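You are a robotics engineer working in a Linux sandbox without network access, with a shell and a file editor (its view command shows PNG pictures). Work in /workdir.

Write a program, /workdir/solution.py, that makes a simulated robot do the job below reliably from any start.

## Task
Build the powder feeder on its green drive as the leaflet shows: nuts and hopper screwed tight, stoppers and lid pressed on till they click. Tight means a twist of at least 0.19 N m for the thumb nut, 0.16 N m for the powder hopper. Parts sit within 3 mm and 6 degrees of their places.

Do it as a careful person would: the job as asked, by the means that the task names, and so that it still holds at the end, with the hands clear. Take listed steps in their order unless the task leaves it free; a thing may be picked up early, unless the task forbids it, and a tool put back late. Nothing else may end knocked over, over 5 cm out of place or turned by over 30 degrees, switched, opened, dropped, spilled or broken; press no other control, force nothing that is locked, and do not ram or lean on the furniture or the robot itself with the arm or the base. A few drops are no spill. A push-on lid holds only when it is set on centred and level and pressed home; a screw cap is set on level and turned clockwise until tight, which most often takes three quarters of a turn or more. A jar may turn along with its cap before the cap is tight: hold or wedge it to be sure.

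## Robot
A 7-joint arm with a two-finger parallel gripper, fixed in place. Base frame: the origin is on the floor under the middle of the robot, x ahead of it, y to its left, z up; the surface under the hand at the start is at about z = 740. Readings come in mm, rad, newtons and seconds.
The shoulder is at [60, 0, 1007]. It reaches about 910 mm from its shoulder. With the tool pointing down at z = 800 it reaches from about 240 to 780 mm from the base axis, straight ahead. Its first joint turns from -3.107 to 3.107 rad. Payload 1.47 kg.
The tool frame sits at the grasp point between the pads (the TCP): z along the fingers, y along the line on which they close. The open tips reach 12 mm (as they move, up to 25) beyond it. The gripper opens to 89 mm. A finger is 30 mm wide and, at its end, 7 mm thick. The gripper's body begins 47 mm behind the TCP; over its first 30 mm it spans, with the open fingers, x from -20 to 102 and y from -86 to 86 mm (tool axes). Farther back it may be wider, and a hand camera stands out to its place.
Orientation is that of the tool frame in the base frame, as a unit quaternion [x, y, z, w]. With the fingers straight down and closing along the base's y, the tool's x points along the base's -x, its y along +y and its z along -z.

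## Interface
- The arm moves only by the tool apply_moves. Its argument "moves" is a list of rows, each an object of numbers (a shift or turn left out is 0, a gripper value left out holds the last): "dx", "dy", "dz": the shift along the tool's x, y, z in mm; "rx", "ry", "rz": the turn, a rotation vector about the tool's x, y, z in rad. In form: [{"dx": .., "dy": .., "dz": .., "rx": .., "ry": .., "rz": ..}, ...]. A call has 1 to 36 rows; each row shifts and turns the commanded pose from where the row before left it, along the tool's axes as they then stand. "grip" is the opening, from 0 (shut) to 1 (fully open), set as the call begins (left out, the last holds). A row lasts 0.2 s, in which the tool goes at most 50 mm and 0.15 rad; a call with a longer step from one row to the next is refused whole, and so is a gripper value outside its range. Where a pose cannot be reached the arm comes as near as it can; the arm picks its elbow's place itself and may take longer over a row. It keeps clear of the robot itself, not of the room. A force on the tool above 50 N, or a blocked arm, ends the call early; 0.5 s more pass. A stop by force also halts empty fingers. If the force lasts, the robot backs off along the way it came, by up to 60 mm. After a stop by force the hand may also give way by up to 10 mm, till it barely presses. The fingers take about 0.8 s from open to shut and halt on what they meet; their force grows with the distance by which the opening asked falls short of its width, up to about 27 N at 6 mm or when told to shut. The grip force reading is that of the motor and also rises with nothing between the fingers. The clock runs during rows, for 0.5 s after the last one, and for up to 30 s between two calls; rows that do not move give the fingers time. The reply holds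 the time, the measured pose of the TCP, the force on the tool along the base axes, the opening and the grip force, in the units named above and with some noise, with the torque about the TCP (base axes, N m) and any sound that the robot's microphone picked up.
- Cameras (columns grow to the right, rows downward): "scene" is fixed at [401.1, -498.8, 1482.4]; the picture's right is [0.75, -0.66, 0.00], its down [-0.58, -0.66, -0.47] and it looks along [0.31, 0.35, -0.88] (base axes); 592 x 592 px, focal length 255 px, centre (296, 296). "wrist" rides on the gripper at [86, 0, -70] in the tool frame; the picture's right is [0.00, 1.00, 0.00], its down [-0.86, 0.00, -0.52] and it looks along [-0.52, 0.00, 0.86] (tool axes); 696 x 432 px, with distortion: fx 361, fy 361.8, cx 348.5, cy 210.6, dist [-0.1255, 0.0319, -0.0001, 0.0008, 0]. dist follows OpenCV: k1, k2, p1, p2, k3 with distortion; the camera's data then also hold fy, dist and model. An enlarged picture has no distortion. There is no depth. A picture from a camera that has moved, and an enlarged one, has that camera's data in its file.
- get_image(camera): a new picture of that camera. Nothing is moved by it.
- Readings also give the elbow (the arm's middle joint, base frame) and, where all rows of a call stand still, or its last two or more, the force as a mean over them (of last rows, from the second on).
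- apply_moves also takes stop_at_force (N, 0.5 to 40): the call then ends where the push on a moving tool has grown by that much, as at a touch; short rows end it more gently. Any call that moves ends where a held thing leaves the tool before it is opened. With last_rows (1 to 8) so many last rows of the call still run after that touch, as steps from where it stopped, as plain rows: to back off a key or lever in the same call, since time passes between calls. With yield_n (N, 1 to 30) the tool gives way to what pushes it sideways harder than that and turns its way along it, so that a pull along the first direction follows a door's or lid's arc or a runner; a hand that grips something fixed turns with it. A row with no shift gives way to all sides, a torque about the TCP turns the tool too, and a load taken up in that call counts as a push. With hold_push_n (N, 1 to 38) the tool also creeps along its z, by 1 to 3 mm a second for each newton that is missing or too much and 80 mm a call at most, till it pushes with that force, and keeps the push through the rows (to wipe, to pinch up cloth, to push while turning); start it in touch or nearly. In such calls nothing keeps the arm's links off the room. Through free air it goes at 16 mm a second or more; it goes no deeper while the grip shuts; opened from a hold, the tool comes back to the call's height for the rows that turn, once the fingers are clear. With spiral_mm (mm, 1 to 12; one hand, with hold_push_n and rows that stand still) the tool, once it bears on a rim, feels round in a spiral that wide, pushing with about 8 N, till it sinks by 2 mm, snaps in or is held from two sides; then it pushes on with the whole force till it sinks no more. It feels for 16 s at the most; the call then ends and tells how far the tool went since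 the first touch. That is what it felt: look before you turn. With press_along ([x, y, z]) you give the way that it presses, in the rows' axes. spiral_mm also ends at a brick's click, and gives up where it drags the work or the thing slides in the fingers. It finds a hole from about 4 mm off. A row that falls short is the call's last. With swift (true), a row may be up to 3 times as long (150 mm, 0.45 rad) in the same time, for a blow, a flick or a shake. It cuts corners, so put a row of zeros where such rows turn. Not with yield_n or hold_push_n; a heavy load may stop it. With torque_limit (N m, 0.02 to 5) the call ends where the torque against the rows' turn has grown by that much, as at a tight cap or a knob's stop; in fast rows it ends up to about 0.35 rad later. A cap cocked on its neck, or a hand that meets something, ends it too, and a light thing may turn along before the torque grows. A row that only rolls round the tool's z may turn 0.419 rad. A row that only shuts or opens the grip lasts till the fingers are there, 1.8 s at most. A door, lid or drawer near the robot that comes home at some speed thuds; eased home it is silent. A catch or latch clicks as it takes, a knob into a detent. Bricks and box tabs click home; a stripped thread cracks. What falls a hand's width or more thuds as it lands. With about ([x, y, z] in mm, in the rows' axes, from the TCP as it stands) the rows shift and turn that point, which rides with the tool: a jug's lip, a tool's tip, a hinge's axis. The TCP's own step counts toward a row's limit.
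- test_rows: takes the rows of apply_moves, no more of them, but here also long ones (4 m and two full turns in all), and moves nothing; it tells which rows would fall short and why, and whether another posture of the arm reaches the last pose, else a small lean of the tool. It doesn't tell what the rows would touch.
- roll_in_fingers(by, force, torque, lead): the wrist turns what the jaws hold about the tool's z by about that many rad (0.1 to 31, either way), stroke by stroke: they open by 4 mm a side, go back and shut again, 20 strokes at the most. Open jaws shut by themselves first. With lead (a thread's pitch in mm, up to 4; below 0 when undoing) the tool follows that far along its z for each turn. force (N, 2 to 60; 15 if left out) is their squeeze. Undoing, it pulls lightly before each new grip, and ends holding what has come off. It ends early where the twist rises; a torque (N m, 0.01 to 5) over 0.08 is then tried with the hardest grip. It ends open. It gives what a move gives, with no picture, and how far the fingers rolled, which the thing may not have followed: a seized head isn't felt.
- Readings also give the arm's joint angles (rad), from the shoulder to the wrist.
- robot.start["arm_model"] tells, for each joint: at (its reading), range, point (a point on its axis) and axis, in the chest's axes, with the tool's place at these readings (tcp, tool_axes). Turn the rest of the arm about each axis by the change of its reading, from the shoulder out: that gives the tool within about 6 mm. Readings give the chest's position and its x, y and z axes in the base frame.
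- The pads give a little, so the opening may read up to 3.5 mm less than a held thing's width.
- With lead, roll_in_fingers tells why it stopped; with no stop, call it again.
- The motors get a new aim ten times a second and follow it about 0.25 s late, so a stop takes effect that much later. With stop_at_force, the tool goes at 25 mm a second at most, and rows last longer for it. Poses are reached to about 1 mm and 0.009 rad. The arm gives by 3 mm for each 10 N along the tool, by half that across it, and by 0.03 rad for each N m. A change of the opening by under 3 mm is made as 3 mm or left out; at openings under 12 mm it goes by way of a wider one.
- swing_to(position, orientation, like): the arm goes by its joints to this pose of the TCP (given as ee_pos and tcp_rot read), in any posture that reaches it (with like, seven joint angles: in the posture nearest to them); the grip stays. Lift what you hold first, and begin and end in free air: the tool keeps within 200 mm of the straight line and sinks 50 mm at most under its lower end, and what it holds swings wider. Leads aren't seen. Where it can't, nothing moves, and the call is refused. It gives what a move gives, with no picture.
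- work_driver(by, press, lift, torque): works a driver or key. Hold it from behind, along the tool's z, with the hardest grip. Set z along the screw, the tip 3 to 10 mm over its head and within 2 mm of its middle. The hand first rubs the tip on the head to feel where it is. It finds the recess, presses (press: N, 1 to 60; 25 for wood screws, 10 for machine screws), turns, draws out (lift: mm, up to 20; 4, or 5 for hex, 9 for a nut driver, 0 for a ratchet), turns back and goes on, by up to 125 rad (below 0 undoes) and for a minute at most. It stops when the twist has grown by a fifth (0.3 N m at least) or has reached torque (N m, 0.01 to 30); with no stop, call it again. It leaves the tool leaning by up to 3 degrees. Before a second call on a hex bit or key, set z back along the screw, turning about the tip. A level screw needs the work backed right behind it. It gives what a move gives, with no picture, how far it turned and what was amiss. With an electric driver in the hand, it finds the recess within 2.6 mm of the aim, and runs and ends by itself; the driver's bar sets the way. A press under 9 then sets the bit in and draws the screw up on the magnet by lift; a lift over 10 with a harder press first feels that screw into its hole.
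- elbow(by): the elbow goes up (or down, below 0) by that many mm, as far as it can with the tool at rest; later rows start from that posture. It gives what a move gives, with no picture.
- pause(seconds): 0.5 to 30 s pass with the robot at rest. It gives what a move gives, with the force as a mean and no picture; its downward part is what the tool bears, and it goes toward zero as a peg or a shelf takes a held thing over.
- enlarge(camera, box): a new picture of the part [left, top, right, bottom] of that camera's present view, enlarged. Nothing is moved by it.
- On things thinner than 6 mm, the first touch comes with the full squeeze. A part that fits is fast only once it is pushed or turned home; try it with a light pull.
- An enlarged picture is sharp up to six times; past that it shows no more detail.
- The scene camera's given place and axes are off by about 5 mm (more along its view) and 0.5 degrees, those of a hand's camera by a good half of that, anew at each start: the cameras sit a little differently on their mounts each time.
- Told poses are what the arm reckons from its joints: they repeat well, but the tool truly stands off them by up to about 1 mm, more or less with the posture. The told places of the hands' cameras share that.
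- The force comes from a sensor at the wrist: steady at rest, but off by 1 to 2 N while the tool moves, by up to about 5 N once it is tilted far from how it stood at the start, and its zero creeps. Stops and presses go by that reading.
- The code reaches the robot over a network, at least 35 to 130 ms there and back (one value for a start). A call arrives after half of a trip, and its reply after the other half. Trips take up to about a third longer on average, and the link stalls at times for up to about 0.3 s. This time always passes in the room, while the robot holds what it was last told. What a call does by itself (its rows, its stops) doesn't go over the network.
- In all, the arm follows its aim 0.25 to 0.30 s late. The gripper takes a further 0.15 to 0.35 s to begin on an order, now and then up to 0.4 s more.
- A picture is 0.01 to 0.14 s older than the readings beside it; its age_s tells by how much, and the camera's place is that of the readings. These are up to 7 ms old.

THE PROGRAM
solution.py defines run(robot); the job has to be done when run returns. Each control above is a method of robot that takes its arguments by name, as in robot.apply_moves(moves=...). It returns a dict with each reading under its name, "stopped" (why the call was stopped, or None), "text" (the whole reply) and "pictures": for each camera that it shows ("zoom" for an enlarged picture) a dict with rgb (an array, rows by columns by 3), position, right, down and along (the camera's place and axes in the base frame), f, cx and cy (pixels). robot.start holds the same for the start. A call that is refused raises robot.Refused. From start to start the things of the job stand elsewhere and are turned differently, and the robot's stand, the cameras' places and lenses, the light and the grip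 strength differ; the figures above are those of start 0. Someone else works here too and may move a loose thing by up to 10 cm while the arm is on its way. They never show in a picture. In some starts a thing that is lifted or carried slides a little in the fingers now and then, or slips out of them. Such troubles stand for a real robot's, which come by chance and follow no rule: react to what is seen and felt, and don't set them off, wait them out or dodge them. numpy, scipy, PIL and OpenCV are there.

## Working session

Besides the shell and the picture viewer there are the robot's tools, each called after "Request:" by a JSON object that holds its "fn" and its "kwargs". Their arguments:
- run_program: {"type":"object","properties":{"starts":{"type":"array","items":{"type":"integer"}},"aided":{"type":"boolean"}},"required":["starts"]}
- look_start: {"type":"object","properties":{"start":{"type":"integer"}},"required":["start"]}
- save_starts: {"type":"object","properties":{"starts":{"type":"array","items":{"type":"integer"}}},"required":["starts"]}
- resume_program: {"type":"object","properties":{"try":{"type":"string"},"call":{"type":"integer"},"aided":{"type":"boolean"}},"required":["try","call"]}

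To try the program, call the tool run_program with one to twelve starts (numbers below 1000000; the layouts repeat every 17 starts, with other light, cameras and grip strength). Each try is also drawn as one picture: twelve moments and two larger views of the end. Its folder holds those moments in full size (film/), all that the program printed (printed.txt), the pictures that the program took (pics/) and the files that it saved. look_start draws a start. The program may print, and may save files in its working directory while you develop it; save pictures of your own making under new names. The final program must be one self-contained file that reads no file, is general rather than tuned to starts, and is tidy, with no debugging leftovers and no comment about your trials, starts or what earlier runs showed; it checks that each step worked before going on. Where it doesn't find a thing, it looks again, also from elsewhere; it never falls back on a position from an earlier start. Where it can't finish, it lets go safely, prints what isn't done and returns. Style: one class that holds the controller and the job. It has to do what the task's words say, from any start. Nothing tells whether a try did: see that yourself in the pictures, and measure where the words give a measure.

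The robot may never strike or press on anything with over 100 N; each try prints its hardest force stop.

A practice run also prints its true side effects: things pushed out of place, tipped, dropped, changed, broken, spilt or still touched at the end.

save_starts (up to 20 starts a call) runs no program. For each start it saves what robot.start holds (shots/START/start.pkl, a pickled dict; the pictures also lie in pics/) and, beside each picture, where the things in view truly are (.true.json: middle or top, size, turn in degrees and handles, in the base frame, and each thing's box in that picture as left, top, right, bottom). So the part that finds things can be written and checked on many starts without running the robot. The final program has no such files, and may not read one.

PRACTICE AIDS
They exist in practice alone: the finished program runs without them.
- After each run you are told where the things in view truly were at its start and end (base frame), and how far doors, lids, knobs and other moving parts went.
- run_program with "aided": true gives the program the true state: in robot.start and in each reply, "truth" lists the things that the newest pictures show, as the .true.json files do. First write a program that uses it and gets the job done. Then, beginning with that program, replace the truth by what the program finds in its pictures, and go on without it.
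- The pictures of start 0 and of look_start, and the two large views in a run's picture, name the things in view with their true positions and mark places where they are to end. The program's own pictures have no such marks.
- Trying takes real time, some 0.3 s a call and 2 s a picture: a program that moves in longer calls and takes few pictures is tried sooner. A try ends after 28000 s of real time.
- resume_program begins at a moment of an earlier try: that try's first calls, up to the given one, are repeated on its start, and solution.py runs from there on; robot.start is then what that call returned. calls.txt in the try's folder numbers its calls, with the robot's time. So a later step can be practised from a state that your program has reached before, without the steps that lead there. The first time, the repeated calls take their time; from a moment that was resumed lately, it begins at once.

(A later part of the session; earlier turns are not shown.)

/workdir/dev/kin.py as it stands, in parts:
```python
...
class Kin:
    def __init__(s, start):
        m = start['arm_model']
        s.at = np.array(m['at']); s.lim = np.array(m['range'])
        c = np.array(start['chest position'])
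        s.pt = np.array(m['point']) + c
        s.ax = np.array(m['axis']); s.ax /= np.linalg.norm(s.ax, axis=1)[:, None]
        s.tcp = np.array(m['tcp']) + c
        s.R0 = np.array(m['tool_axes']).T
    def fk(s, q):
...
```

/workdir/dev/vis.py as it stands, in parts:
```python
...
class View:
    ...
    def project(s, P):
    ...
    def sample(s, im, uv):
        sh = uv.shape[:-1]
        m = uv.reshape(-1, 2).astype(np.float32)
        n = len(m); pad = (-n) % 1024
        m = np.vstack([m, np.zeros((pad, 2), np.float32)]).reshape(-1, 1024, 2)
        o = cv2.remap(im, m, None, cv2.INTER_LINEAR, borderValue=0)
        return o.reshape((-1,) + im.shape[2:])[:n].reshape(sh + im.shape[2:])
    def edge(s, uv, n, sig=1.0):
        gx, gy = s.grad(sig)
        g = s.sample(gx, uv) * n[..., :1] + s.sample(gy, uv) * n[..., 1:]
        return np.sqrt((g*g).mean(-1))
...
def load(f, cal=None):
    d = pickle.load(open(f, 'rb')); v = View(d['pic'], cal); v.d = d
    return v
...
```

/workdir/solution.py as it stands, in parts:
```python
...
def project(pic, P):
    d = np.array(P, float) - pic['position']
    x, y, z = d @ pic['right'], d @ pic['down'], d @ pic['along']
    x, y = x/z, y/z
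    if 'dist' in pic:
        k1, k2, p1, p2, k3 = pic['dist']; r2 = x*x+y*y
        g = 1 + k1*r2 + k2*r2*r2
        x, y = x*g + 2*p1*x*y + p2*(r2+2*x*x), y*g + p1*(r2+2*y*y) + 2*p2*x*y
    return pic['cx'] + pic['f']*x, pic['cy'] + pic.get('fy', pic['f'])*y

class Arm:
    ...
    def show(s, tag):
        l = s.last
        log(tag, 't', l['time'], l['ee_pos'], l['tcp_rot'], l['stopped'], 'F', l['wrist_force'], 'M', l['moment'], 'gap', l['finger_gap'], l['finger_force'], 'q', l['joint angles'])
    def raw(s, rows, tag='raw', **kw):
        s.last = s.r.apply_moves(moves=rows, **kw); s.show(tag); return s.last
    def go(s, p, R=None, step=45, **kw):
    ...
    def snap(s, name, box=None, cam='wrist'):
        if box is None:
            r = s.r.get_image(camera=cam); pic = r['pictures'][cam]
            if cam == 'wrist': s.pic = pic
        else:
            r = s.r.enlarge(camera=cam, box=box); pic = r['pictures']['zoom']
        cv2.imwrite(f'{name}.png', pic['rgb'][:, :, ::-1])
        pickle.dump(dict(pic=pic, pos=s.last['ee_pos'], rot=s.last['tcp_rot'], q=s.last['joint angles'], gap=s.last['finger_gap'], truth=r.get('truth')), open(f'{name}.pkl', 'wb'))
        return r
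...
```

```bash
cd /workdir; cat > /tmp/t.py <<'EOF'
import sys; sys.path.insert(0,'dev')
from vis import *
out=[]
for i in range(3):
    v=load(f'runs/009_start2/G{i}.pkl'); p=np.array(v.d['pos']); R=Rot.from_quat(v.d['rot']).as_matrix()
    a=np.arange(-140,140,0.5); z=np.arange(-310,40,0.5); ax=R[:,0] if i==0 else R[:,1]
    X=p+a[None,:,None]*ax+z[:,None,None]*R[:,2]
    im=np.clip(v.sample(v.rgb,v.project(X)).astype(float)**0.7*5.5,0,255).astype(np.uint8)[:,:,::-1].copy()
    for t in range(-125,140,25): cv2.line(im,((t+140)*2,0),((t+140)*2,700),(0,255,255) if t==0 else (0,110,110),1); cv2.putText(im,str(t),((t+140)*2-12,690),0,0.35,(0,255,0))
    for t in range(-300,40,25): cv2.line(im,(0,(t+310)*2),(560,(t+310)*2),(0,255,255) if t==0 else (0,110,110),1); cv2.putText(im,str(t),(0,(t+310)*2),0,0.4,(0,255,0))
    out.append(im)
cv2.imwrite('pics/a.png',np.hstack(out))
v=load('runs/008_start13/S0.pkl')
EOF
python3 /tmp/t.py
```

```text
(no output)
```

View /workdir/pics/a.png

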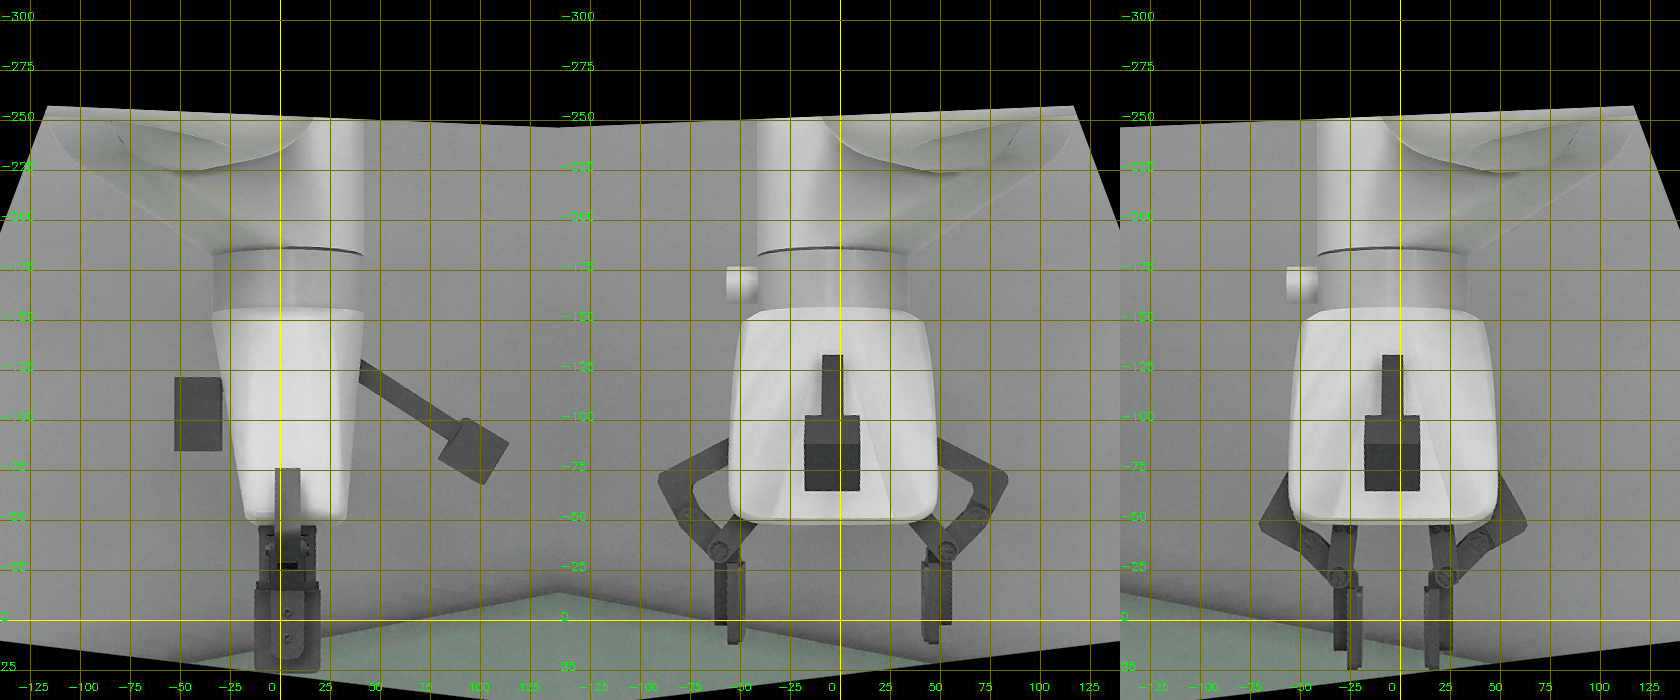

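```bash
cd /workdir
cat > dev/main.py <<'EOF'
"""Builds the powder feeder on its green drive, in the order of the leaflet.

Lengths are in mm. A pose is a 4 x 4 matrix; a part's frame has its origin in the
middle of its underside and z up along its axis.
"""
from types import SimpleNamespace as Record

import cv2
import numpy as np
from scipy import ndimage
from scipy.optimize import least_squares
from scipy.spatial.transform import Rotation

UP = np.array([0.0, 0.0, 1.0])
BENCH = 740.0
FULL_GAP = 88.8
FINGER_HALF_WIDTH = 15.5


# ---------------------------------------------------------------- geometry

def unit(v):
    return np.asarray(v, float) / (np.linalg.norm(v, axis=-1, keepdims=True) + 1e-12)


def shift(x=0.0, y=0.0, z=0.0):
    pose = np.eye(4)
    pose[:3, 3] = x, y, z
    return pose


def turn(x=0.0, y=0.0, z=0.0):
    """The pose that turns by a rotation vector, in degrees."""
    pose = np.eye(4)
    pose[:3, :3] = Rotation.from_rotvec([x, y, z], degrees=True).as_matrix()
    return pose


def nudge(six):
    return shift(*six[:3]) @ turn(*six[3:])


def apply(pose, points):
    return np.asarray(points, float) @ pose[:3, :3].T + pose[:3, 3]


def inverse(pose):
    return np.linalg.inv(pose)


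def heading_of(v):
    return np.degrees(np.arctan2(v[1], v[0]))


def wrap(degrees):
    return (degrees + 180) % 360 - 180


def angle_between(a, b):
    return np.degrees(np.arccos(np.clip(unit(a) @ unit(b), -1, 1)))


def downward(heading, lean=0.0):
    """Fingers down with the camera toward the heading, the tips leaning that way too."""
    return turn(z=heading) @ turn(y=-lean) @ turn(x=180)


def between(a, b, share):
    spin = Rotation.from_matrix(a[:3, :3].T @ b[:3, :3]).as_rotvec(degrees=True)
    pose = a @ turn(*(spin * share))
    pose[:3, 3] += share * (b[:3, 3] - a[:3, 3])
    return pose


def circle(x, y, radius, z, spacing=1.2):
    """Points and tangents of a level circle."""
    count = int(np.clip(2 * np.pi * radius / spacing, 16, 120))
    a = (np.arange(count) + 0.5) * 2 * np.pi / count
    c, s = np.cos(a), np.sin(a)
    return np.c_[x + radius * c, y + radius * s, np.full(count, z)], np.c_[-s, c, 0 * a]


def segment(a, b, spacing=1.5):
    """Points and tangents of a straight edge."""
    a, b = np.array(a, float), np.array(b, float)
    count = int(np.clip(np.linalg.norm(b - a) / spacing, 2, 40))
    share = (np.arange(count)[:, None] + 0.5) / count
    return a + share * (b - a), np.tile(unit(b - a), (count, 1))


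def rectangle(x0, x1, y0, y1, z, spacing=1.5):
    corners = [(x0, y0, z), (x1, y0, z), (x1, y1, z), (x0, y1, z)]
    return [segment(corners[i - 1], corners[i], spacing) for i in range(4)]


# ---------------------------------------------------------------- the parts

def shape(name, colour, section, hold=None, marks=(), bulk=(), keyed=False):
    """A turned part.

    section: the (radius, height) corners of its cross-section.
    hold: radius, lowest fingertip height and top of the band that the pads take.
    marks: further edges that show on it; bulk: further edges that stand in the way.
    keyed: its turn about its axis matters.
    """
    section = np.array(section, float)
    solid = np.zeros((int(section[:, 1].max() * 10) + 3, int(section[:, 0].max() * 10) + 3), np.uint8)
    cv2.fillPoly(solid, [np.round(section * 10).astype(np.int32) + (0, 1)], 1)
    solid = ndimage.binary_erosion(solid, np.ones((3, 3)), border_value=1)
    shell = [edge[0] for edge in bulk]
    for a, b in zip(section, np.roll(section, -1, 0)):
        for radius, z in np.linspace(a, b, int(np.linalg.norm(b - a) / 10) + 1, endpoint=False):
            shell.append(circle(0, 0, radius, z, 6)[0])
    return Record(name=name, colour=colour, section=section, solid=solid, hold=hold, keyed=keyed,
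                  edges=[circle(0, 0, r, z) for r, z in section if r > 0] + list(marks),
                  shell=np.vstack(shell), radius=section[:, 0].max(), height=section[:, 1].max())


def washer_section(bore, radius):
    return [(bore, .5), (bore + .5, 0), (radius - .5, 0), (radius, .5),
            (radius, 3.5), (radius - .5, 4), (bore + .5, 4), (bore, 3.5)]


DRIVE_HEIGHT = 40.0
PLATTER_TOP = 3.5
STUD_Y, STUD_TOP = 61.0, 53.5
COVER_THICKNESS = 8.0
NECK_X = 16.0
SHOE_HOLES = {'white': (-42, 17), 'black': (-42, -17)}
STOPPER_HOLES = {'blue': (-53, 58), 'red': (-53, -58)}
STUD_HOLES = [(-NECK_X, STUD_Y), (-NECK_X, -STUD_Y)]

DRIVE = shape(
    'drive', 'green',
    [(0, 0), (41, 0), (41, 1.3), (39.5, 3.5), (5, 3.5), (5, 21.6), (3.8, 23.1), (0, 23.1)],
    marks=[circle(0, y, r, z, .4) for y in (STUD_Y, -STUD_Y) for r, z in ((2, STUD_TOP), (3, 52))],
    bulk=rectangle(-56, 56, -81, 81, 0, 6)
    + [segment((0, y, 0), (0, y, STUD_TOP + 3), 4) for y in (STUD_Y, -STUD_Y)], keyed=True)
THRUST_WASHER = shape('white thrust washer', 'white', washer_section(5.3, 16), hold=(16, -.5, 4))
BRASS_WASHER = shape('brass washer', 'brass', washer_section(3.3, 9), hold=(9, -.5, 4))
DISC = shape(
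    'metering disc', 'brass',
    [(5.4, 0), (37.3, 0), (37.3, 4.7), (9.6, 5.2), (9.6, 14.8), (9, 15.4), (5.4, 15.4)],
    hold=(9.6, 6.8, 15.4))
RING = shape(
    'chamber ring', 'blue',
    [(41.6, .5), (49, .5), (49, 25.6), (42.5, 26), (41.7, 24.6)], hold=(3.7, 15, 26))
COVER = shape(
    'chamber cover', 'metal',
    [(8, 8), (15, 8), (15, 23), (14.1, 24), (8.8, 24), (8, 23.1)], hold=(15, 10, 24),
    marks=rectangle(-67, 35, -76, 76, 8)
    + [circle(*at, r, 8, .6) for at in STUD_HOLES for r in (3.5,)]
    + [circle(*at, r, 8) for at in SHOE_HOLES.values() for r in (6.5, 12)]
    + [circle(*at, r, 8) for at in STOPPER_HOLES.values() for r in (3.5, 9)],
    bulk=rectangle(-67, 35, -76, 76, 8, 6) + rectangle(-67, 35, -76, 76, 0, 6), keyed=True)
NUT = shape(
    'thumb nut', 'metal',
    [(3.4, 0), (8, 0), (8, 7), (12.5, 7), (12.5, 16.4), (12, 17), (4.2, 17), (3.4, 16)],
    hold=(12.5, 8, 17))
SHOE_SECTION = [(0, 0), (5, 0), (6, 1), (6, 19), (9, 19), (9, 34.3), (8.4, 35), (0, 35)]
SHOES = {colour: shape(f'{colour} shoe', colour, SHOE_SECTION, hold=(9, 24, 35))
         for colour in ('black', 'white')}
STOPPER_SECTION = [(0, 0), (2.3, 0), (3.2, 1), (3.2, 8), (4.6, 8), (4.6, 14), (7, 14),
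                   (7, 27.3), (6.4, 28), (0, 28)]
STOPPERS = {colour: shape(f'{colour} stopper', colour, STOPPER_SECTION, hold=(7, 16, 28))
            for colour in ('red', 'blue')}
HOPPER = shape(
    'powder hopper', 'metal',
    [(15.5, 0), (20, 0), (20, 20), (27, 35), (27, 96), (24, 96), (24, 37), (15.5, 20)],
    hold=(27, 74, 96))
STIRRER = shape(
    'stirrer', 'red',
    [(0, 0), (3, 0), (3, 78), (6, 78), (6, 101.5), (0, 101.5)], hold=(6, 86, 101.5),
    bulk=[circle(0, 0, 22, z, 6) for z in (30, 45, 58)])
LID = shape(
    'hopper lid', 'black',
    [(0, 1), (29.8, 1), (29.8, 13.2), (28.8, 14.2), (12, 14.2), (12, 33), (11, 34), (0, 34)],
    hold=(12, 18, 34))


def outline(kind, eye):
    """The edges of a part that show from the eye, as points and tangents in its frame."""
    edges = list(kind.edges)
    toward, away = np.arctan2(eye[1], eye[0]), np.hypot(eye[0], eye[1])
    for (r0, z0), (r1, z1) in zip(kind.section, np.roll(kind.section, -1, 0)):
        if z1 - z0 > 3:
            grazing = (r0 + (eye[2] - z0) * (r1 - r0) / (z1 - z0)) / max(away, 1e-6)
            for a in toward + np.arccos(grazing) * np.array([1, -1]) if abs(grazing) < 1 else ():
                c, s = np.cos(a), np.sin(a)
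                edges.append(segment((r0 * c, r0 * s, z0), (r1 * c, r1 * s, z1), 1.0))
    points, tangents = (np.vstack(column) for column in zip(*edges))
    steps = np.r_[0.2:2:0.2, 2:110:1.0]
    rays = points[:, None] + unit(eye - points)[:, None] * steps[:, None]
    rows = np.clip(np.round(rays[..., 2] * 10) + 1, 0, kind.solid.shape[0] - 1).astype(int)
    columns = np.minimum(np.hypot(rays[..., 0], rays[..., 1]) * 10 + .5, kind.solid.shape[1] - 1)
    shown = ~kind.solid[rows, columns.astype(int)].any(1)
    return points[shown], tangents[shown]


# ---------------------------------------------------------------- the hand

def tip_reach(gap):
    """How far the fingertips stand beyond the TCP."""
    return np.interp(gap, [0, 8, 26, 36, 53, 74, 88.8], [23.9, 24.4, 24.5, 23.8, 21.8, 17, 11.9])


def hand_boxes(gap):
    """The fingers and the gripper's body as boxes (low corner, high corner) in the tool frame."""
    g, tip = gap / 2, tip_reach(gap)
    finger = np.array([
        [(-16, g, tip - 42), (16, g + 8, tip + .3)],
        [(-10, g, tip - 42), (10, g + 14, tip - 9)],
        [(-15, g - 2, tip - 70), (15, g + 22, tip - 38)],
        [(-9, g + 10, tip - 95), (9, 57 + .35 * gap, tip - 52)]])
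    other = np.sort(finger * (1, -1, 1), axis=1)
    body = np.array([
        [(-26, -53, -150), (26, 53, -47)], [(-38, -50, -285), (38, 50, -95)],
        [(-58, -16, -122), (-30, 16, -84)], [(35, -6, -132), (80, 6, -88)],
        [(74, -15, -103), (111, 15, -65)]])
    return np.concatenate([finger, other, body])


def behind_fingers(view, points):
    """Which points the fingers hide from the hand camera."""
    to_tool = inverse(view.tool)
    eye = apply(to_tool, view.pose[:3, 3])
    rays = (apply(to_tool, points) - eye)[..., None, None, :]
    share = (hand_boxes(view.gap)[:8] - eye) / np.where(np.abs(rays) < 1e-6, 1e-6, rays)
    enter, leave = share.min(-2).max(-1), share.max(-2).min(-1)
    return ((enter < leave) & (enter < 1) & (leave > 0)).any(-1)


# ---------------------------------------------------------------- pictures

def project(view, points):
    local = (np.asarray(points, float) - view.pose[:3, 3]) @ view.pose[:3, :3]
    depth = np.maximum(local[..., 2], 1)
    x, y = local[..., 0] / depth, local[..., 1] / depth
    if view.dist is not None:
        k1, k2, p1, p2 = view.dist[:4]
        r2 = x * x + y * y
        gain = 1 + k1 * r2 + k2 * r2 * r2
        x, y = (x * gain + 2 * p1 * x * y + p2 * (r2 + 2 * x * x),
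                y * gain + p1 * (r2 + 2 * y * y) + 2 * p2 * x * y)
    return np.stack([view.cx + view.fx * x, view.cy + view.fy * y], -1)


def in_picture(view, pixels, margin=0):
    size = np.array(view.rgb.shape[1::-1])
    return ((pixels >= margin) & (pixels <= size - 1 - margin)).all(-1)


def sample(image, pixels):
    flat = pixels.reshape(-1, 2).astype(np.float32)
    padded = np.vstack([flat, np.zeros((-len(flat) % 1024, 2), np.float32)]).reshape(-1, 1024, 2)
    values = cv2.remap(image, padded, None, cv2.INTER_LINEAR, borderValue=0)
    return values.reshape(-1, *image.shape[2:])[:len(flat)].reshape(pixels.shape[:-1] + image.shape[2:])


def edge_strength(view, pixels, normals, blur):
    """How much more the picture changes along the normals than across them, against its grain."""
    if blur not in view.slopes:
        image = np.sqrt(view.rgb.astype(np.float32) + 6)
        slopes = [ndimage.gaussian_filter(image, (blur, blur, 0), order=order)
                  for order in ((0, 1, 0), (1, 0, 0))]
        grain = 2.5 * np.median(np.abs(slopes[0][::3, ::3])) + 0.03 / blur
        view.slopes[blur] = np.concatenate(slopes, -1) / grain
    slopes = view.slopes[blur]
    gx, gy = sample(slopes[..., :3].copy(), pixels), sample(slopes[..., 3:].copy(), pixels)
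    nx, ny = normals[..., :1], normals[..., 1:]
    along = np.sqrt(((gx * nx + gy * ny) ** 2).mean(-1))
    across = np.sqrt(((gx * ny - gy * nx) ** 2).mean(-1))
    return np.maximum(along - across, 0)


def shown_edges(view, kind, pose):
    """A part's visible edge points, with their pixels and their normals in the picture."""
    points, tangents = outline(kind, apply(inverse(pose), view.pose[:3, 3]))
    pixels = project(view, apply(pose, points))
    along = unit(project(view, apply(pose, points + 0.1 * tangents)) - pixels)
    keep = in_picture(view, pixels, 4) & ~behind_fingers(view, apply(pose, points))
    return points[keep], pixels[keep], along[keep][:, ::-1] * (1, -1)


def pixel_size(view, point):
    return (np.asarray(point) - view.pose[:3, 3]) @ view.pose[:3, 2] / view.fx


def best_pose(view, kind, pose, trials, blur):
    """The one of the trial poses, all near the given pose, whose edges the picture bears out best."""
    points, _, normals = shown_edges(view, kind, pose)
    if len(points) < 20:
        return pose, 0.0
    stride = len(points) // 250 + 1
    points, normals = points[::stride], normals[::stride]
    scores = []
    for batch in np.array_split(trials, len(trials) // 1500 + 1):
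        world = points @ batch[:, :3, :3].transpose(0, 2, 1) + batch[:, None, :3, 3]
        strength = edge_strength(view, project(view, world), normals, blur)
        scores.append((strength / (strength + 3)).mean(1))
    scores = np.concatenate(scores)
    return trials[scores.argmax()], scores.max()


def slide_search(view, kind, pose, radius, depth=0.0, spin=0.0):
    """Searches level shifts, shifts along the line of sight and turns, coarse to fine."""
    size = pixel_size(view, pose[:3, 3])
    step = max(radius / 16, size)
    lever = max(np.abs(kind.shell[:, :2]).max(), 1)
    while True:
        sight = unit(pose[:3, 3] - view.pose[:3, 3])
        distance = np.linalg.norm(pose[:3, 3] - view.pose[:3, 3])
        depth_step, spin_step = step * distance / lever / 1.5, np.degrees(step / lever)
        level = steps_within(radius, step)
        offsets = np.array([(x, y, 0) for x in level for y in level])
        offsets = (offsets + steps_within(depth, depth_step)[:, None, None] * sight).reshape(-1, 3)
        trials = []
        for angle in steps_within(spin, spin_step):
            batch = np.tile(pose @ turn(z=angle), (len(offsets), 1, 1))
            batch[:, :3, 3] += offsets
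            trials.append(batch)
        pose, score = best_pose(view, kind, pose, np.concatenate(trials), blur_for(step / size))
        if step <= size * 1.01:
            return pose, score
        radius, depth, spin = 2 * step, min(depth, 1.5 * depth_step), min(spin, 1.5 * spin_step)
        step = max(step / 2.5, size)


def steps_within(limit, step):
    count = int(limit / step + 0.5)
    return np.arange(-count, count + 1) * step


def blur_for(pixels):
    return float(np.clip(2 ** np.round(np.log2(pixels * 0.75)), 1, 8))


def match_edges(view, kind, pose, reach):
    """Pairs each visible edge point with the nearest edge in the picture."""
    points, pixels, normals = shown_edges(view, kind, pose)
    if len(points) < 20:
        return Record(view=view, points=points[:0], pixels=pixels[:0], normals=normals[:0], count=20)
    offsets = np.arange(-reach, reach + 0.01, 0.25)
    strength = edge_strength(view, pixels[:, None] + offsets[:, None] * normals[:, None],
                             normals[:, None], 1.0)
    inner = strength[:, 1:-1]
    peaks = (inner >= strength[:, :-2]) & (inner > strength[:, 2:]) & (inner > 1.5)
    worth = np.where(peaks, np.sqrt(inner) / (1 + (2 * offsets[1:-1] / reach) ** 2), 0)
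    found = peaks.any(1)
    pixels = pixels + offsets[1:-1][worth.argmax(1), None] * normals
    return Record(view=view, points=points[found], pixels=pixels[found], normals=normals[found],
                  count=len(points))


def misfit(match, pose):
    return ((project(match.view, apply(pose, match.points)) - match.pixels) * match.normals).sum(1)


def refine(views, kind, pose, freedom):
    """Fits a pose to the edges in some views. Gives it with the share of edges that agree.

    freedom: how far the pose may be expected to be off, in mm along and degrees about the part's axes.
    """
    start, amount, freedom = pose, np.zeros(6), np.array(freedom, float)
    for reach in (3.0, 2.0, 1.5):
        matches = [match_edges(view, kind, pose, reach) for view in views]
        if sum(len(match.points) for match in matches) < 12:
            return start, 0.0
        amount = least_squares(
            lambda a: np.concatenate([misfit(m, start @ nudge(a * freedom)) for m in matches] + [a]),
            amount, loss='soft_l1', f_scale=0.5).x
        pose = start @ nudge(amount * freedom)
    return pose, min((np.abs(misfit(match, pose)) < 1).sum() / match.count for match in matches)


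# ---------------------------------------------------------------- controller and job

class FeederBuilder:
    """Drives the arm and builds the feeder."""

    def __init__(self, robot):
        self.robot = robot
        self.state = robot.start
        self.goal = self.tool()
        self.mount = np.zeros(6)
        self.lens = robot.start['pictures']['wrist']
        self.things = []
        self.held = None
        self.grip = None
        self.drive = None
        model = robot.start['arm_model']
        joints = np.array(model['point'], float)
        to_wrist = np.array(model['tool_axes']) @ (joints[4] - model['tcp'])
        self.shoulder = joints[1] + robot.start['chest position']
        self.wrist_back, self.wrist_aside = -to_wrist[2], np.hypot(*to_wrist[:2])
        self.stretch = np.linalg.norm(joints[3] - joints[1]) + np.linalg.norm(joints[4] - joints[3])
        self.camera = inverse(self.tool()) @ self.view_of(self.lens).pose

    # ------------------------------------------------------------ moving

    def tool(self):
        pose = shift(*self.state['ee_pos'])
        pose[:3, :3] = Rotation.from_quat(self.state['tcp_rot']).as_matrix()
        return pose

    def gap(self):
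        return self.state['finger_gap']

    def command(self, control, **arguments):
        self.state = getattr(self.robot, control)(**arguments)
        return self.state

    def follow(self, poses, step=45.0, swivel=8.0, rest=0, **options):
        """Goes through the poses in straight lines. Tells whether the tool got to the last."""
        rows, aims, at = [], [], self.goal
        for pose in poses:
            start = at
            spin = Rotation.from_matrix((inverse(start) @ pose)[:3, :3]).magnitude()
            count = int(max(np.linalg.norm((pose - start)[:3, 3]) / step, np.degrees(spin) / swivel)) + 1
            for index in range(count):
                aim = between(start, pose, (index + 1) / count)
                change = inverse(at) @ aim
                values = np.r_[change[:3, 3], Rotation.from_matrix(change[:3, :3]).as_rotvec()]
                rows.append(dict(zip(('dx', 'dy', 'dz', 'rx', 'ry', 'rz'), values.tolist())))
                aims.append(aim)
                at = aim
        rows += [{'dz': 0.0}] * rest
        aims += [at] * rest
        for first in range(0, len(rows), 36):
            self.command('apply_moves', moves=rows[first:first + 36], **options)
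            self.goal = aims[first:first + 36][-1]
            if self.state['stopped'] or np.linalg.norm((self.tool() - self.goal)[:3, 3]) > 15:
                self.goal = self.tool()
                return False
        return True

    def settle(self, pose, tolerance=0.35):
        """Goes to a pose in free air and trims what the arm's servos leave over."""
        self.follow([pose], step=20, rest=1)
        for _ in range(3):
            error = (pose - self.tool())[:3, 3]
            if np.hypot(*error[:2]) < tolerance or self.state['stopped']:
                break
            self.follow([shift(*(error * (0.8, 0.8, 0))) @ self.goal], rest=1)

    def set_gap(self, gap):
        self.follow([], rest=4, grip=float(np.clip(gap / FULL_GAP, 0, 1)))

    def feel_down(self, distance, force, step=1.0):
        """Lowers the tool by up to that distance. Tells whether it touched something."""
        return not self.follow([shift(z=-distance) @ self.goal], step=step, stop_at_force=force)

    def bearing(self, point):
        return heading_of(np.asarray(point)[:2] - self.shoulder[:2])

    def wrist(self, pose):
        """Where the wrist's middle comes to lie for a pose of the tool."""
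        back = apply(pose, (0, 0, -self.wrist_back))
        outward = back - self.shoulder
        return back - self.wrist_aside * unit(outward - (outward @ pose[:3, 2]) * pose[:3, 2])

    def slack(self, pose):
        """How much farther the arm could comfortably stretch at this pose."""
        return self.stretch - 9 - np.linalg.norm(self.wrist(pose) - self.shoulder)

    def drawn_in(self, pose):
        """The pose, moved level toward the shoulder as far as reach demands."""
        while self.slack(pose) < 0:
            pose = shift(*(3 * unit((self.shoulder - pose[:3, 3]) * (1, 1, 0)))) @ pose
        return pose

    def obstacles(self, *ignored):
        shells = [apply(thing.pose, thing.kind.shell) for thing in self.things
                  if thing.pose is not None and thing is not self.held
                  and not any(thing is other for other in ignored)]
        return np.vstack(shells + [np.zeros((1, 3))])

    def clearance(self, pose, gap, points):
        """The least distance of the hand, wrist and forearm from the points."""
        points = points[np.linalg.norm(points - apply(pose, (0, 0, -120)), axis=1) < 330]
        if not len(points):
            return 100.0
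        local = apply(inverse(pose), points)[:, None]
        boxes = hand_boxes(gap)
        beyond = np.maximum(boxes[:, 0] - local, local - boxes[:, 1])
        least = (np.linalg.norm(np.maximum(beyond, 0), axis=2) + np.minimum(beyond.max(2), 0)).min()
        wrist = self.wrist(pose)
        for centre in (wrist, (wrist + apply(pose, (0, 0, 40 - self.wrist_back))) / 2,
                       wrist + 70 * unit(self.shoulder + 120 * UP - wrist)):
            least = min(least, np.linalg.norm(points - centre, axis=1).min() - 58)
        return least

    def load_clearance(self, pose, points):
        """How high the held part passes over the points near it."""
        if self.held is None:
            return 100.0
        shell = apply(pose @ self.grip, self.held.kind.shell)
        low, high = shell.min(0) - 12, shell.max(0) + 12
        near = ((points > low) & (points < high))[:, :2].all(1)
        return shell[:, 2].min() - points[near, 2].max(initial=BENCH)

    def crossing(self, start, end):
        """Poses on a level way between two poses; the hand turns without passing its end stop."""
        turns = [wrap(heading_of(p[:3, 1]) + 90 - self.bearing(p[:3, 3])) + self.bearing(p[:3, 3])
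                 for p in (start, end)]
        bare = [shift(*p[:3, 3]) @ turn(z=-a) @ shift(*-p[:3, 3]) @ p for p, a in zip((start, end), turns)]
        count = int(max(np.linalg.norm((end - start)[:3, 3]) / 40, abs(turns[1] - turns[0]) / 15)) + 1
        way = []
        for share in np.linspace(0, 1, count + 1):
            pose = between(*bare, share)
            pose[:3, :3] = turn(z=np.interp(share, (0, 1), turns))[:3, :3] @ pose[:3, :3]
            way.append(pose)
        return way

    def travel(self, end, gap=None):
        """Goes to a pose in free air, passing over whatever stands in between."""
        start, points = self.goal, self.obstacles()
        width = max(self.gap(), gap or 0)
        wanted = min([15.0] + [self.clearance(p, width, points) - 1 for p in (start, end)])
        over = min([15.0] + [self.load_clearance(p, points) - 1 for p in (start, end)])
        level = self.crossing(start, end)
        for height in np.arange(min(start[2, 3], end[2, 3]), 1200, 15):
            way = [self.drawn_in(shift(z=max(height - p[2, 3], 0)) @ p) for p in level]
            checks = way + [between(a, b, .5) for a, b in zip([start] + way, way + [end])]
            if all(self.clearance(p, width, points) > wanted and self.load_clearance(p, points) > over
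                   for p in checks):
                break
        options = {} if gap is None else {'grip': gap / FULL_GAP}
        return self.follow(way + [end], step=45 if self.held is None else 25, rest=1, **options)

    # ------------------------------------------------------------ looking

    def view_of(self, picture):
        told = shift(*picture['position'])
        axes = np.array([picture['right'], picture['down'], picture['along']], float).T
        told[:3, :3] = Rotation.from_matrix(axes).as_matrix()
        return Record(rgb=np.asarray(picture['rgb'], np.uint8), told=told, pose=told @ nudge(self.mount),
                      fx=picture['f'], fy=picture.get('fy', picture['f']), cx=picture['cx'],
                      cy=picture['cy'], dist=picture.get('dist'), slopes={},
                      tool=self.tool(), gap=self.gap())

    def wide_view(self):
        return self.view_of(self.robot.get_image(camera='wrist')['pictures']['wrist'])

    def close_view(self, points, margin):
        """An enlarged picture of the points and a margin round them."""
        camera = self.view_of(self.lens)
        camera.pose = self.tool() @ self.camera @ nudge(self.mount)
        pixels = project(camera, points)
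        border = margin / pixel_size(camera, points.mean(0))
        size = np.array(camera.rgb.shape[1::-1])
        half = np.minimum(np.maximum(np.ptp(pixels, axis=0) / 2 + border, size / 12), size / 2)
        middle = np.clip((pixels.min(0) + pixels.max(0)) / 2, half, size - half)
        box = np.r_[middle - half, middle + half].astype(int).tolist()
        return self.view_of(self.robot.enlarge(camera='wrist', box=box)['pictures']['zoom'])

    def view_part(self, kind, pose, margin):
        return self.close_view(apply(pose, np.vstack([edge[0] for edge in kind.edges])), margin)

    def viewpoint(self, point, distance, heading=0.0, lean=0.0, below=0.0):
        """A free and reachable tool pose that has the point that far off, so many degrees below the picture's middle."""
        points = self.obstacles()
        for extra in range(0, 200, 20):
            seen = apply(self.camera @ turn(x=-below), (0, 0, distance + extra))
            for tilt in np.arange(lean, 56, 4):
                pose = shift(*point) @ downward(self.bearing(point) + heading, tilt) @ shift(*-seen)
                if self.slack(pose) > 0:
                    break
            pose = self.drawn_in(pose)
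            if self.clearance(pose, FULL_GAP, points) > 15:
                break
        return pose

    def calibrate(self):
        """Finds how the camera truly sits on the hand, and the drive's exact pose, from views all round it."""
        drive, matches = self.drive, []
        for distance, heading, lean, below in (
                (230, 0, 20, -8), (160, 0, 0, 8), (260, 0, 0, -14), (200, -55, 0, -12),
                (160, -105, 0, 8), (200, 55, 0, -12), (160, 105, 0, 8)):
            self.travel(self.viewpoint(drive.pose[:3, 3] + 15 * UP, distance, heading, lean, below))
            view = self.view_part(DRIVE, drive.pose, 10)
            pose, _ = slide_search(view, DRIVE, drive.pose, 10, depth=10)
            pose, _ = slide_search(view, DRIVE, pose, 0.6, depth=1, spin=6)
            pose, share = refine([view], DRIVE, pose, (2, 2, 2, .3, .3, 1))
            self.note('cal', pose[:3, 3], heading_of(pose[:3, 0]), share)
            if share > 0.4:
                matches.append(match_edges(view, DRIVE, pose, 1.5))
        if len(matches) < 5:
            raise RuntimeError('the drive was not seen well enough')
        start = drive.pose

        def errors(values):
            for match in matches:
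                match.view.pose = match.view.told @ nudge(values[:6])
            pose = start @ shift(*values[6:9]) @ turn(z=values[9])
            return np.concatenate([misfit(match, pose) for match in matches] + [values[:6] / (3, 3, 6, .4, .4, .4)])

        values = least_squares(errors, np.zeros(10)).x
        values = least_squares(errors, values, loss='soft_l1', f_scale=0.5).x
        self.mount = values[:6]
        drive.pose = start @ shift(*values[6:9]) @ turn(z=values[9])
        self.note('mount', self.mount, drive.pose[:3, 3], heading_of(drive.pose[:3, 0]),
                  [np.sqrt((misfit(m, drive.pose) ** 2).mean()) for m in matches])

    def note(self, *words):
        pass

    def measure(self, thing, second=None):
        """Measures a standing part from above and from a slant. Tells whether it is where it was thought."""
        kind = thing.kind
        top = apply(thing.pose, (0, 0, kind.height))
        span = np.abs(kind.shell[:, :2]).max()
        spin = 1.0 if kind.keyed else 0.0
        gap = FULL_GAP if span > 20 else self.opening(kind)
        self.travel(self.viewpoint(top, 150 + span, below=-20 if span < 20 else -10,
                                   lean=5 if span < 20 else 20), gap)
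        first = self.view_part(kind, thing.pose, 8)
        pose, _ = slide_search(first, kind, thing.pose, 6)
        pose, _ = slide_search(first, kind, pose, 1.5, depth=3, spin=4 * spin)
        pose, share = refine([first], kind, pose, (2, 2, 1, 0, 0, spin))
        self.note('first', kind.name, pose[:3, 3], share)
        if share < 0.3:
            return False
        thing.pose = pose
        top = apply(pose, (0, 0, kind.height))
        self.travel(second() if second else self.viewpoint(top, 130 + span, below=5))
        other = self.view_part(kind, pose, 8)
        sight = unit(top - first.pose[:3, 3])
        size = pixel_size(other, top)
        trials = np.array([shift(*(sight * d + other.pose[:3, 0] * a)) @ pose
                           for d in steps_within(6, size) for a in steps_within(.8, size)])
        pose, _ = best_pose(other, kind, pose, trials, 1.0)
        pose, share = refine([first, other], kind, pose, (2, 2, 2, 0, 0, spin))
        self.note('second', kind.name, pose[:3, 3], heading_of(pose[:3, 0]), share)
        if share < 0.3:
            return False
        thing.pose = pose
        return True

    def look_in_hand(self):
        """Measures how the held part sits between the fingers."""
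        kind = self.held.kind
        pose = self.tool() @ self.grip
        view = self.view_part(kind, pose, 8)
        pose, _ = slide_search(view, kind, pose, 1.5)
        for freedom in ((2, 2, 0, 0, 0, 1), (2, 2, 2, 2, 2, 1)):
            found, share = refine([view], kind, pose, np.array(freedom) * (1, 1, 1, 1, 1, kind.keyed))
            change = inverse(self.tool()) @ found @ inverse(self.grip)
            self.note('in hand', kind.name, (inverse(self.tool()) @ found - self.grip)[:3, 3],
                      Rotation.from_matrix(change[:3, :3]).as_rotvec(degrees=True), share)

    # ------------------------------------------------------------ picking and placing

    def opening(self, kind):
        return 2 * kind.hold[0] + (16 if kind.hold[0] > 20 else 12)

    def grasps(self, thing):
        """Tool poses that take a standing part, each with its cost."""
        kind = thing.kind
        radius, low, _ = kind.hold
        for lean in (0, 6, 12, 18, 24, 30, 35, 40, 45, 50):
            across = 0.75 * FINGER_HALF_WIDTH * min(lean / 40, 1)
            height = low + (FINGER_HALF_WIDTH - across) * np.sin(np.radians(lean))
            for heading in range(-120, 121, 10):
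                for side in ((-45.3, 45.3) if kind is RING else (0,)):
                    toward = self.bearing(thing.pose[:3, 3]) + heading
                    pose = (shift(*apply(thing.pose, (0, 0, height))) @ downward(toward, lean)
                            @ shift(across, side, -tip_reach(2 * radius)))
                    cost = lean + abs(heading) / 15
                    if kind is COVER:
                        cost += 30 * abs(pose[:3, 1] @ thing.pose[:3, 1])
                    yield cost, pose

    def cheapest(self, options, gap, points, rise):
        """The best of some (cost, pose) options that is within reach and clear of the points."""
        best, least = None, np.inf
        for cost, pose in sorted(options, key=lambda option: option[0]):
            if cost >= least:
                break
            if min(self.slack(pose), self.slack(shift(z=rise) @ pose)) < 0:
                continue
            fingers = self.clearance(pose, gap, points)
            cost += 3 * max(10 - fingers, 0) + 20 * max(3 - fingers, 0)
            if fingers > 0 and cost < least:
                best, least = pose, cost
        return best

    def plan_grasp(self, thing):
        pose = self.cheapest(self.grasps(thing), self.opening(thing.kind), self.obstacles(thing),
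                             self.rise(thing.kind))
        if pose is None:
            raise RuntimeError(f'no way to take the {thing.kind.name}')
        return pose

    def rise(self, kind):
        """How far a part is lifted straight up to come free of its holder."""
        return 55.0 if kind is STIRRER else 32.0

    def pick(self, thing):
        kind = thing.kind
        above = kind.height - kind.hold[1] + 18
        if not self.measure(thing, lambda: shift(z=above) @ self.plan_grasp(thing)):
            return False
        grasp = self.plan_grasp(thing)
        self.note('grasp', grasp[:3, 3], heading_of(grasp[:3, 0]), angle_between(grasp[:3, 2], -UP))
        self.travel(shift(z=above) @ grasp, self.opening(kind))
        self.settle(shift(z=above - 13) @ grasp)
        if self.feel_down(self.goal[2, 3] - grasp[2, 3], 5, step=2):
            self.note('touched')
        before = self.tool()
        self.set_gap(0)
        self.held = thing
        self.grip = inverse(before) @ thing.pose
        self.grip[1, 3] = (inverse(grasp) @ thing.pose)[1, 3]
        self.look_in_hand()
        self.follow([shift(z=self.rise(kind)) @ self.goal], step=8, rest=2)
        self.look_in_hand()
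        return True

    def plan_place(self, seat):
        """The tool pose that brings the held part to its seat."""
        options = []
        for angle in (0,) if self.held.kind.keyed else range(0, 360, 10):
            pose = seat @ turn(z=angle) @ inverse(self.grip)
            heading = wrap(heading_of(pose[:3, 1]) + 90 - self.bearing(pose[:3, 3]))
            if abs(heading) < 150:
                options.append((abs(heading) / 10, pose))
        return self.cheapest(options, 2 * self.held.kind.hold[0] + 7, self.obstacles(), 60)

    def put(self, seat, entry, force=4):
        """Lowers the held part onto its seat, which it first meets that far above it."""
        place = self.plan_place(seat)
        self.note('place', place[:3, 3], heading_of(place[:3, 0]), angle_between(place[:3, 2], -UP))
        self.travel(shift(z=entry + 15) @ place)
        self.look_in_hand()
        self.settle(shift(z=entry + 3) @ place)
        touched = self.feel_down(entry + 5, force)
        self.note('short by', touched, (self.tool() @ self.grip)[:3, 3] - seat[:3, 3])

    def release(self):
        thing = self.held
        thing.pose = self.tool() @ self.grip
        self.set_gap(2 * thing.kind.hold[0] + 7)
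        self.held = None
        self.follow([shift(z=thing.kind.height - thing.kind.hold[1] + 20) @ self.goal], step=10)
EOF
cat > dev/wrap.py <<'EOF'


# ======================= development hooks =======================
import pickle, os, sys, time
np.set_printoptions(precision=2, suppress=True, linewidth=200)
def log(*a):
    with open('log.txt', 'a') as f: print(*[round(float(x), 2) if isinstance(x, (float, np.floating)) else (np.array(x) if isinstance(x, list) and x and isinstance(x[0], float) else x) for x in a], file=f)
KINDS = {k.name: k for k in [DRIVE, THRUST_WASHER, BRASS_WASHER, DISC, RING, COVER, NUT, HOPPER, STIRRER, LID, *SHOES.values(), *STOPPERS.values()]}
class Spy:
    def __init__(s, robot):
        s.r = robot; s.start = robot.start; s.Refused = robot.Refused; s.n = 0; s.truth = robot.start.get('truth')
    def __getattr__(s, name):
        def call(**kw):
            s.n += 1
            r = getattr(s.r, name)(**kw)
            if r.get('truth'): s.truth = r['truth']
            if 'ee_pos' in r:
                extra = [l for l in r['text'].split('\n') if l.split(':')[0] not in ('time','ee_pos','tcp_rot','wrist_force','moment','finger_gap','finger_force','joint angles','elbow','chest position','chest axes') and not l.startswith('joints allow')]
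                extra = ' | '.join(extra).replace("the force on the tool changed by as much as was asked; the commanded pose now lies on the row's line, as far along as the tool got", 'TOUCH')
                args = {k: (len(v) if k == 'moves' else np.round(v, 2).tolist()) for k, v in kw.items()}
                log(f'  #{s.n}', name if name != 'apply_moves' else '', args, 't', r['time'], r['ee_pos'], 'F', r['wrist_force'], 'Mz', r['moment'][2], 'gap', r['finger_gap'], 'q3/7', r['joint angles'][2], r['joint angles'][6], extra)
            return r
        return call
class Dev(FeederBuilder):
    def note(self, *w): log(*w)
    def keep(self, v):
        self.lastview = f'v{self.robot.n:04d}'
        d = dict(vars(v)); d['slopes'] = {}
        d['held'] = self.held and self.held.kind.name; d['grip'] = getattr(self, 'grip', None); d['truth'] = self.robot.truth
        d['things'] = [(t.kind.name, t.pose) for t in self.things]; d['hint'] = getattr(self, 'hint', None)
        pickle.dump(d, open(self.lastview + '.pkl', 'wb')); log('  pic', self.lastview)
        return v
    def view_part(self, kind, pose, margin):
        self.hint = (kind.name, pose); v = super().view_part(kind, pose, margin); self.hint = None
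        return v
    def close_view(self, *a, **k): return self.keep(super().close_view(*a, **k))
    def wide_view(self): return self.keep(super().wide_view())
    def save(self, tag):
        d = {k: v for k, v in vars(self).items() if k not in ('robot', 'state')}
        kinds = [t.kind for t in self.things]
        for t in self.things: t.kind = t.kind.name
        pickle.dump((d, self.robot.n), open(f'state_{tag}.pkl', 'wb'))
        for t, k in zip(self.things, kinds): t.kind = k
        log(f'STATE {tag} after call {self.robot.n}')
    def load(self, path, robot):
        d, n = pickle.load(open(path, 'rb'))
        vars(self).update(d); self.robot = robot; robot.n = n
        for t in self.things: t.kind = KINDS[t.kind]
        self.state = robot.start if 'ee_pos' in robot.start else robot.pause(seconds=0.5)
def resumed(path, robot):
    b = Dev.__new__(Dev); b.load(path, Spy(robot)); return b
EOF
cat > dev/exp.py <<'EOF'

NAMES = {'spreader shoe': 'white shoe', 'suction shoe': 'black shoe', 'gas stopper': 'blue stopper', 'outlet stopper': 'red stopper'}
def from_truth(b):
    p = shift(560, 0, 1060) @ downward(0, 10)
    b.command('swing_to', position=p[:3, 3].tolist(), orientation=Rotation.from_matrix(p[:3, :3]).as_quat().tolist(), like=[0, 0, 0, 1.9, 0, 1.1, 0]); b.goal = p
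    seen = {}
    for az in (14, -32):
        b.follow([shift(60, 0, 0) @ turn(z=az) @ shift(620, 0, 1070) @ downward(0, 25)]); b.wide_view()
        T = b.robot.truth; T = T['things'] if isinstance(T, dict) else T
        for t in T: seen[(t['name'], tuple(t['centre']))] = t
    for t in seen.values():
        k = KINDS.get(NAMES.get(t['name'], t['name']))
        if k is None: continue
        pose = shift(t['centre'][0], t['centre'][1], t['foot_top_z'][0])
        if k is COVER: pose = pose @ turn(z=t['yaw'] + 90) @ shift(16)
        b.things.append(Record(kind=k, pose=pose))
    b.drive = Record(kind=DRIVE, pose=shift(650, -80, 780)); b.things.append(b.drive)
def get(b, k, i=0): return [t for t in b.things if t.kind is k][i]
def run(robot):
    b = Dev(Spy(robot))
    from_truth(b)
    b.calibrate(); b.save('cal')
    D = b.drive.pose
    for k, seat, entry in [(THRUST_WASHER, D @ shift(z=3.5), 20), (DISC, D @ shift(z=7.5), 16), (RING, D, 14), (COVER, D @ shift(16, 0, 26), 28)]:
        t = get(b, k)
        if not b.pick(t): return
        b.put(seat, entry); b.release(); b.measure(t); b.save(k.name.split()[-1])
EOF
cat > dev/mk.sh <<'EOF'
#!/bin/bash
cd /workdir; cat dev/main.py dev/wrap.py ${1:-dev/exp.py} > solution.py; python3 -m py_compile solution.py && rm -rf __pycache__
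EOF
chmod +x dev/mk.sh; dev/mk.sh
```

```text
(no output)
```

Request:
{"fn": "run_program", "kwargs": {"starts": [0], "aided": true}}

```text
start 0: the program crashed; ended at 51 s after 33 calls; force stops 0; side effects: pf thrust is still touched; picture: runs/010_start0/film.png
truly, at the start (base frame, mm): white thrust washer middle [712.0, 85.0, 771.0], turned 90.0 degrees; metering disc middle [776.0, -376.0, 748.0], turned 104.0 degrees; chamber ring middle [716.0, -252.0, 753.0], turned 110.0 degrees; chamber cover middle [575.0, -285.0, 752.0], turned -81.0 degrees; brass washer middle [660.0, 80.0, 771.0], turned 90.0 degrees; spreader shoe middle [608.0, 80.0, 760.0], turned 90.0 degrees; suction shoe middle [608.0, 130.0, 760.0], turned 90.0 degrees; stirrer middle [785.0, 120.0, 795.0], turned 90.0 degrees; thumb nut middle [702.0, 187.0, 770.0], turned 90.0 degrees; thumb nut middle [655.0, 199.0, 770.0], turned 98.0 degrees; gas stopper middle [608.0, 180.0, 768.0], turned 90.0 degrees; outlet stopper middle [608.0, 230.0, 768.0], turned 90.0 degrees; powder hopper middle [550.0, -454.0, 788.0], turned -87.0 degrees; hopper lid middle [891.0, 184.0, 757.0], turned 69.0 degrees
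truly, at the end (base frame, mm): white thrust washer middle [712.0, 84.0, 803.0], turned 90.0 degrees; metering disc middle [776.0, -376.0, 748.0], turned 104.0 degrees; chamber ring middle [716.0, -252.0, 753.0], turned 110.0 degrees; chamber cover middle [575.0, -285.0, 752.0], turned -81.0 degrees; brass washer middle [660.0, 80.0, 771.0], turned 90.0 degrees; brass washer middle [660.0, 130.0, 771.0], turned 90.0 degrees; spreader shoe middle [608.0, 80.0, 760.0], turned 90.0 degrees; suction shoe middle [608.0, 130.0, 760.0], turned 90.0 degrees; stirrer middle [785.0, 120.0, 795.0], turned 90.0 degrees; thumb nut middle [702.0, 187.0, 770.0], turned 90.0 degrees; thumb nut middle [655.0, 199.0, 770.0], turned 98.0 degrees; gas stopper middle [608.0, 180.0, 768.0], turned 90.0 degrees; outlet stopper middle [608.0, 230.0, 768.0], turned 90.0 degrees; powder hopper middle [550.0, -454.0, 788.0], turned -87.0 degrees; hopper lid middle [891.0, 184.0, 757.0], turned 69.0 degrees; feeder leaflet middle [963.0, -111.0, 873.0], turned -86.0 degrees
Traceback (most recent call last):
  File "solution.py", line 823, in run
    b.put(seat, entry); b.release(); b.measure(t); b.save(k.name.split()[-1])
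    ~~~~~^^^^^^^^^^^^^
  File "solution.py", line 733, in put
    self.note('place', place[:3, 3], heading_of(place[:3, 0]), angle_between(place[:3, 2], -UP))
                       ~~~~~^^^^^^^
TypeError: 'NoneType' object is not subscriptable
```

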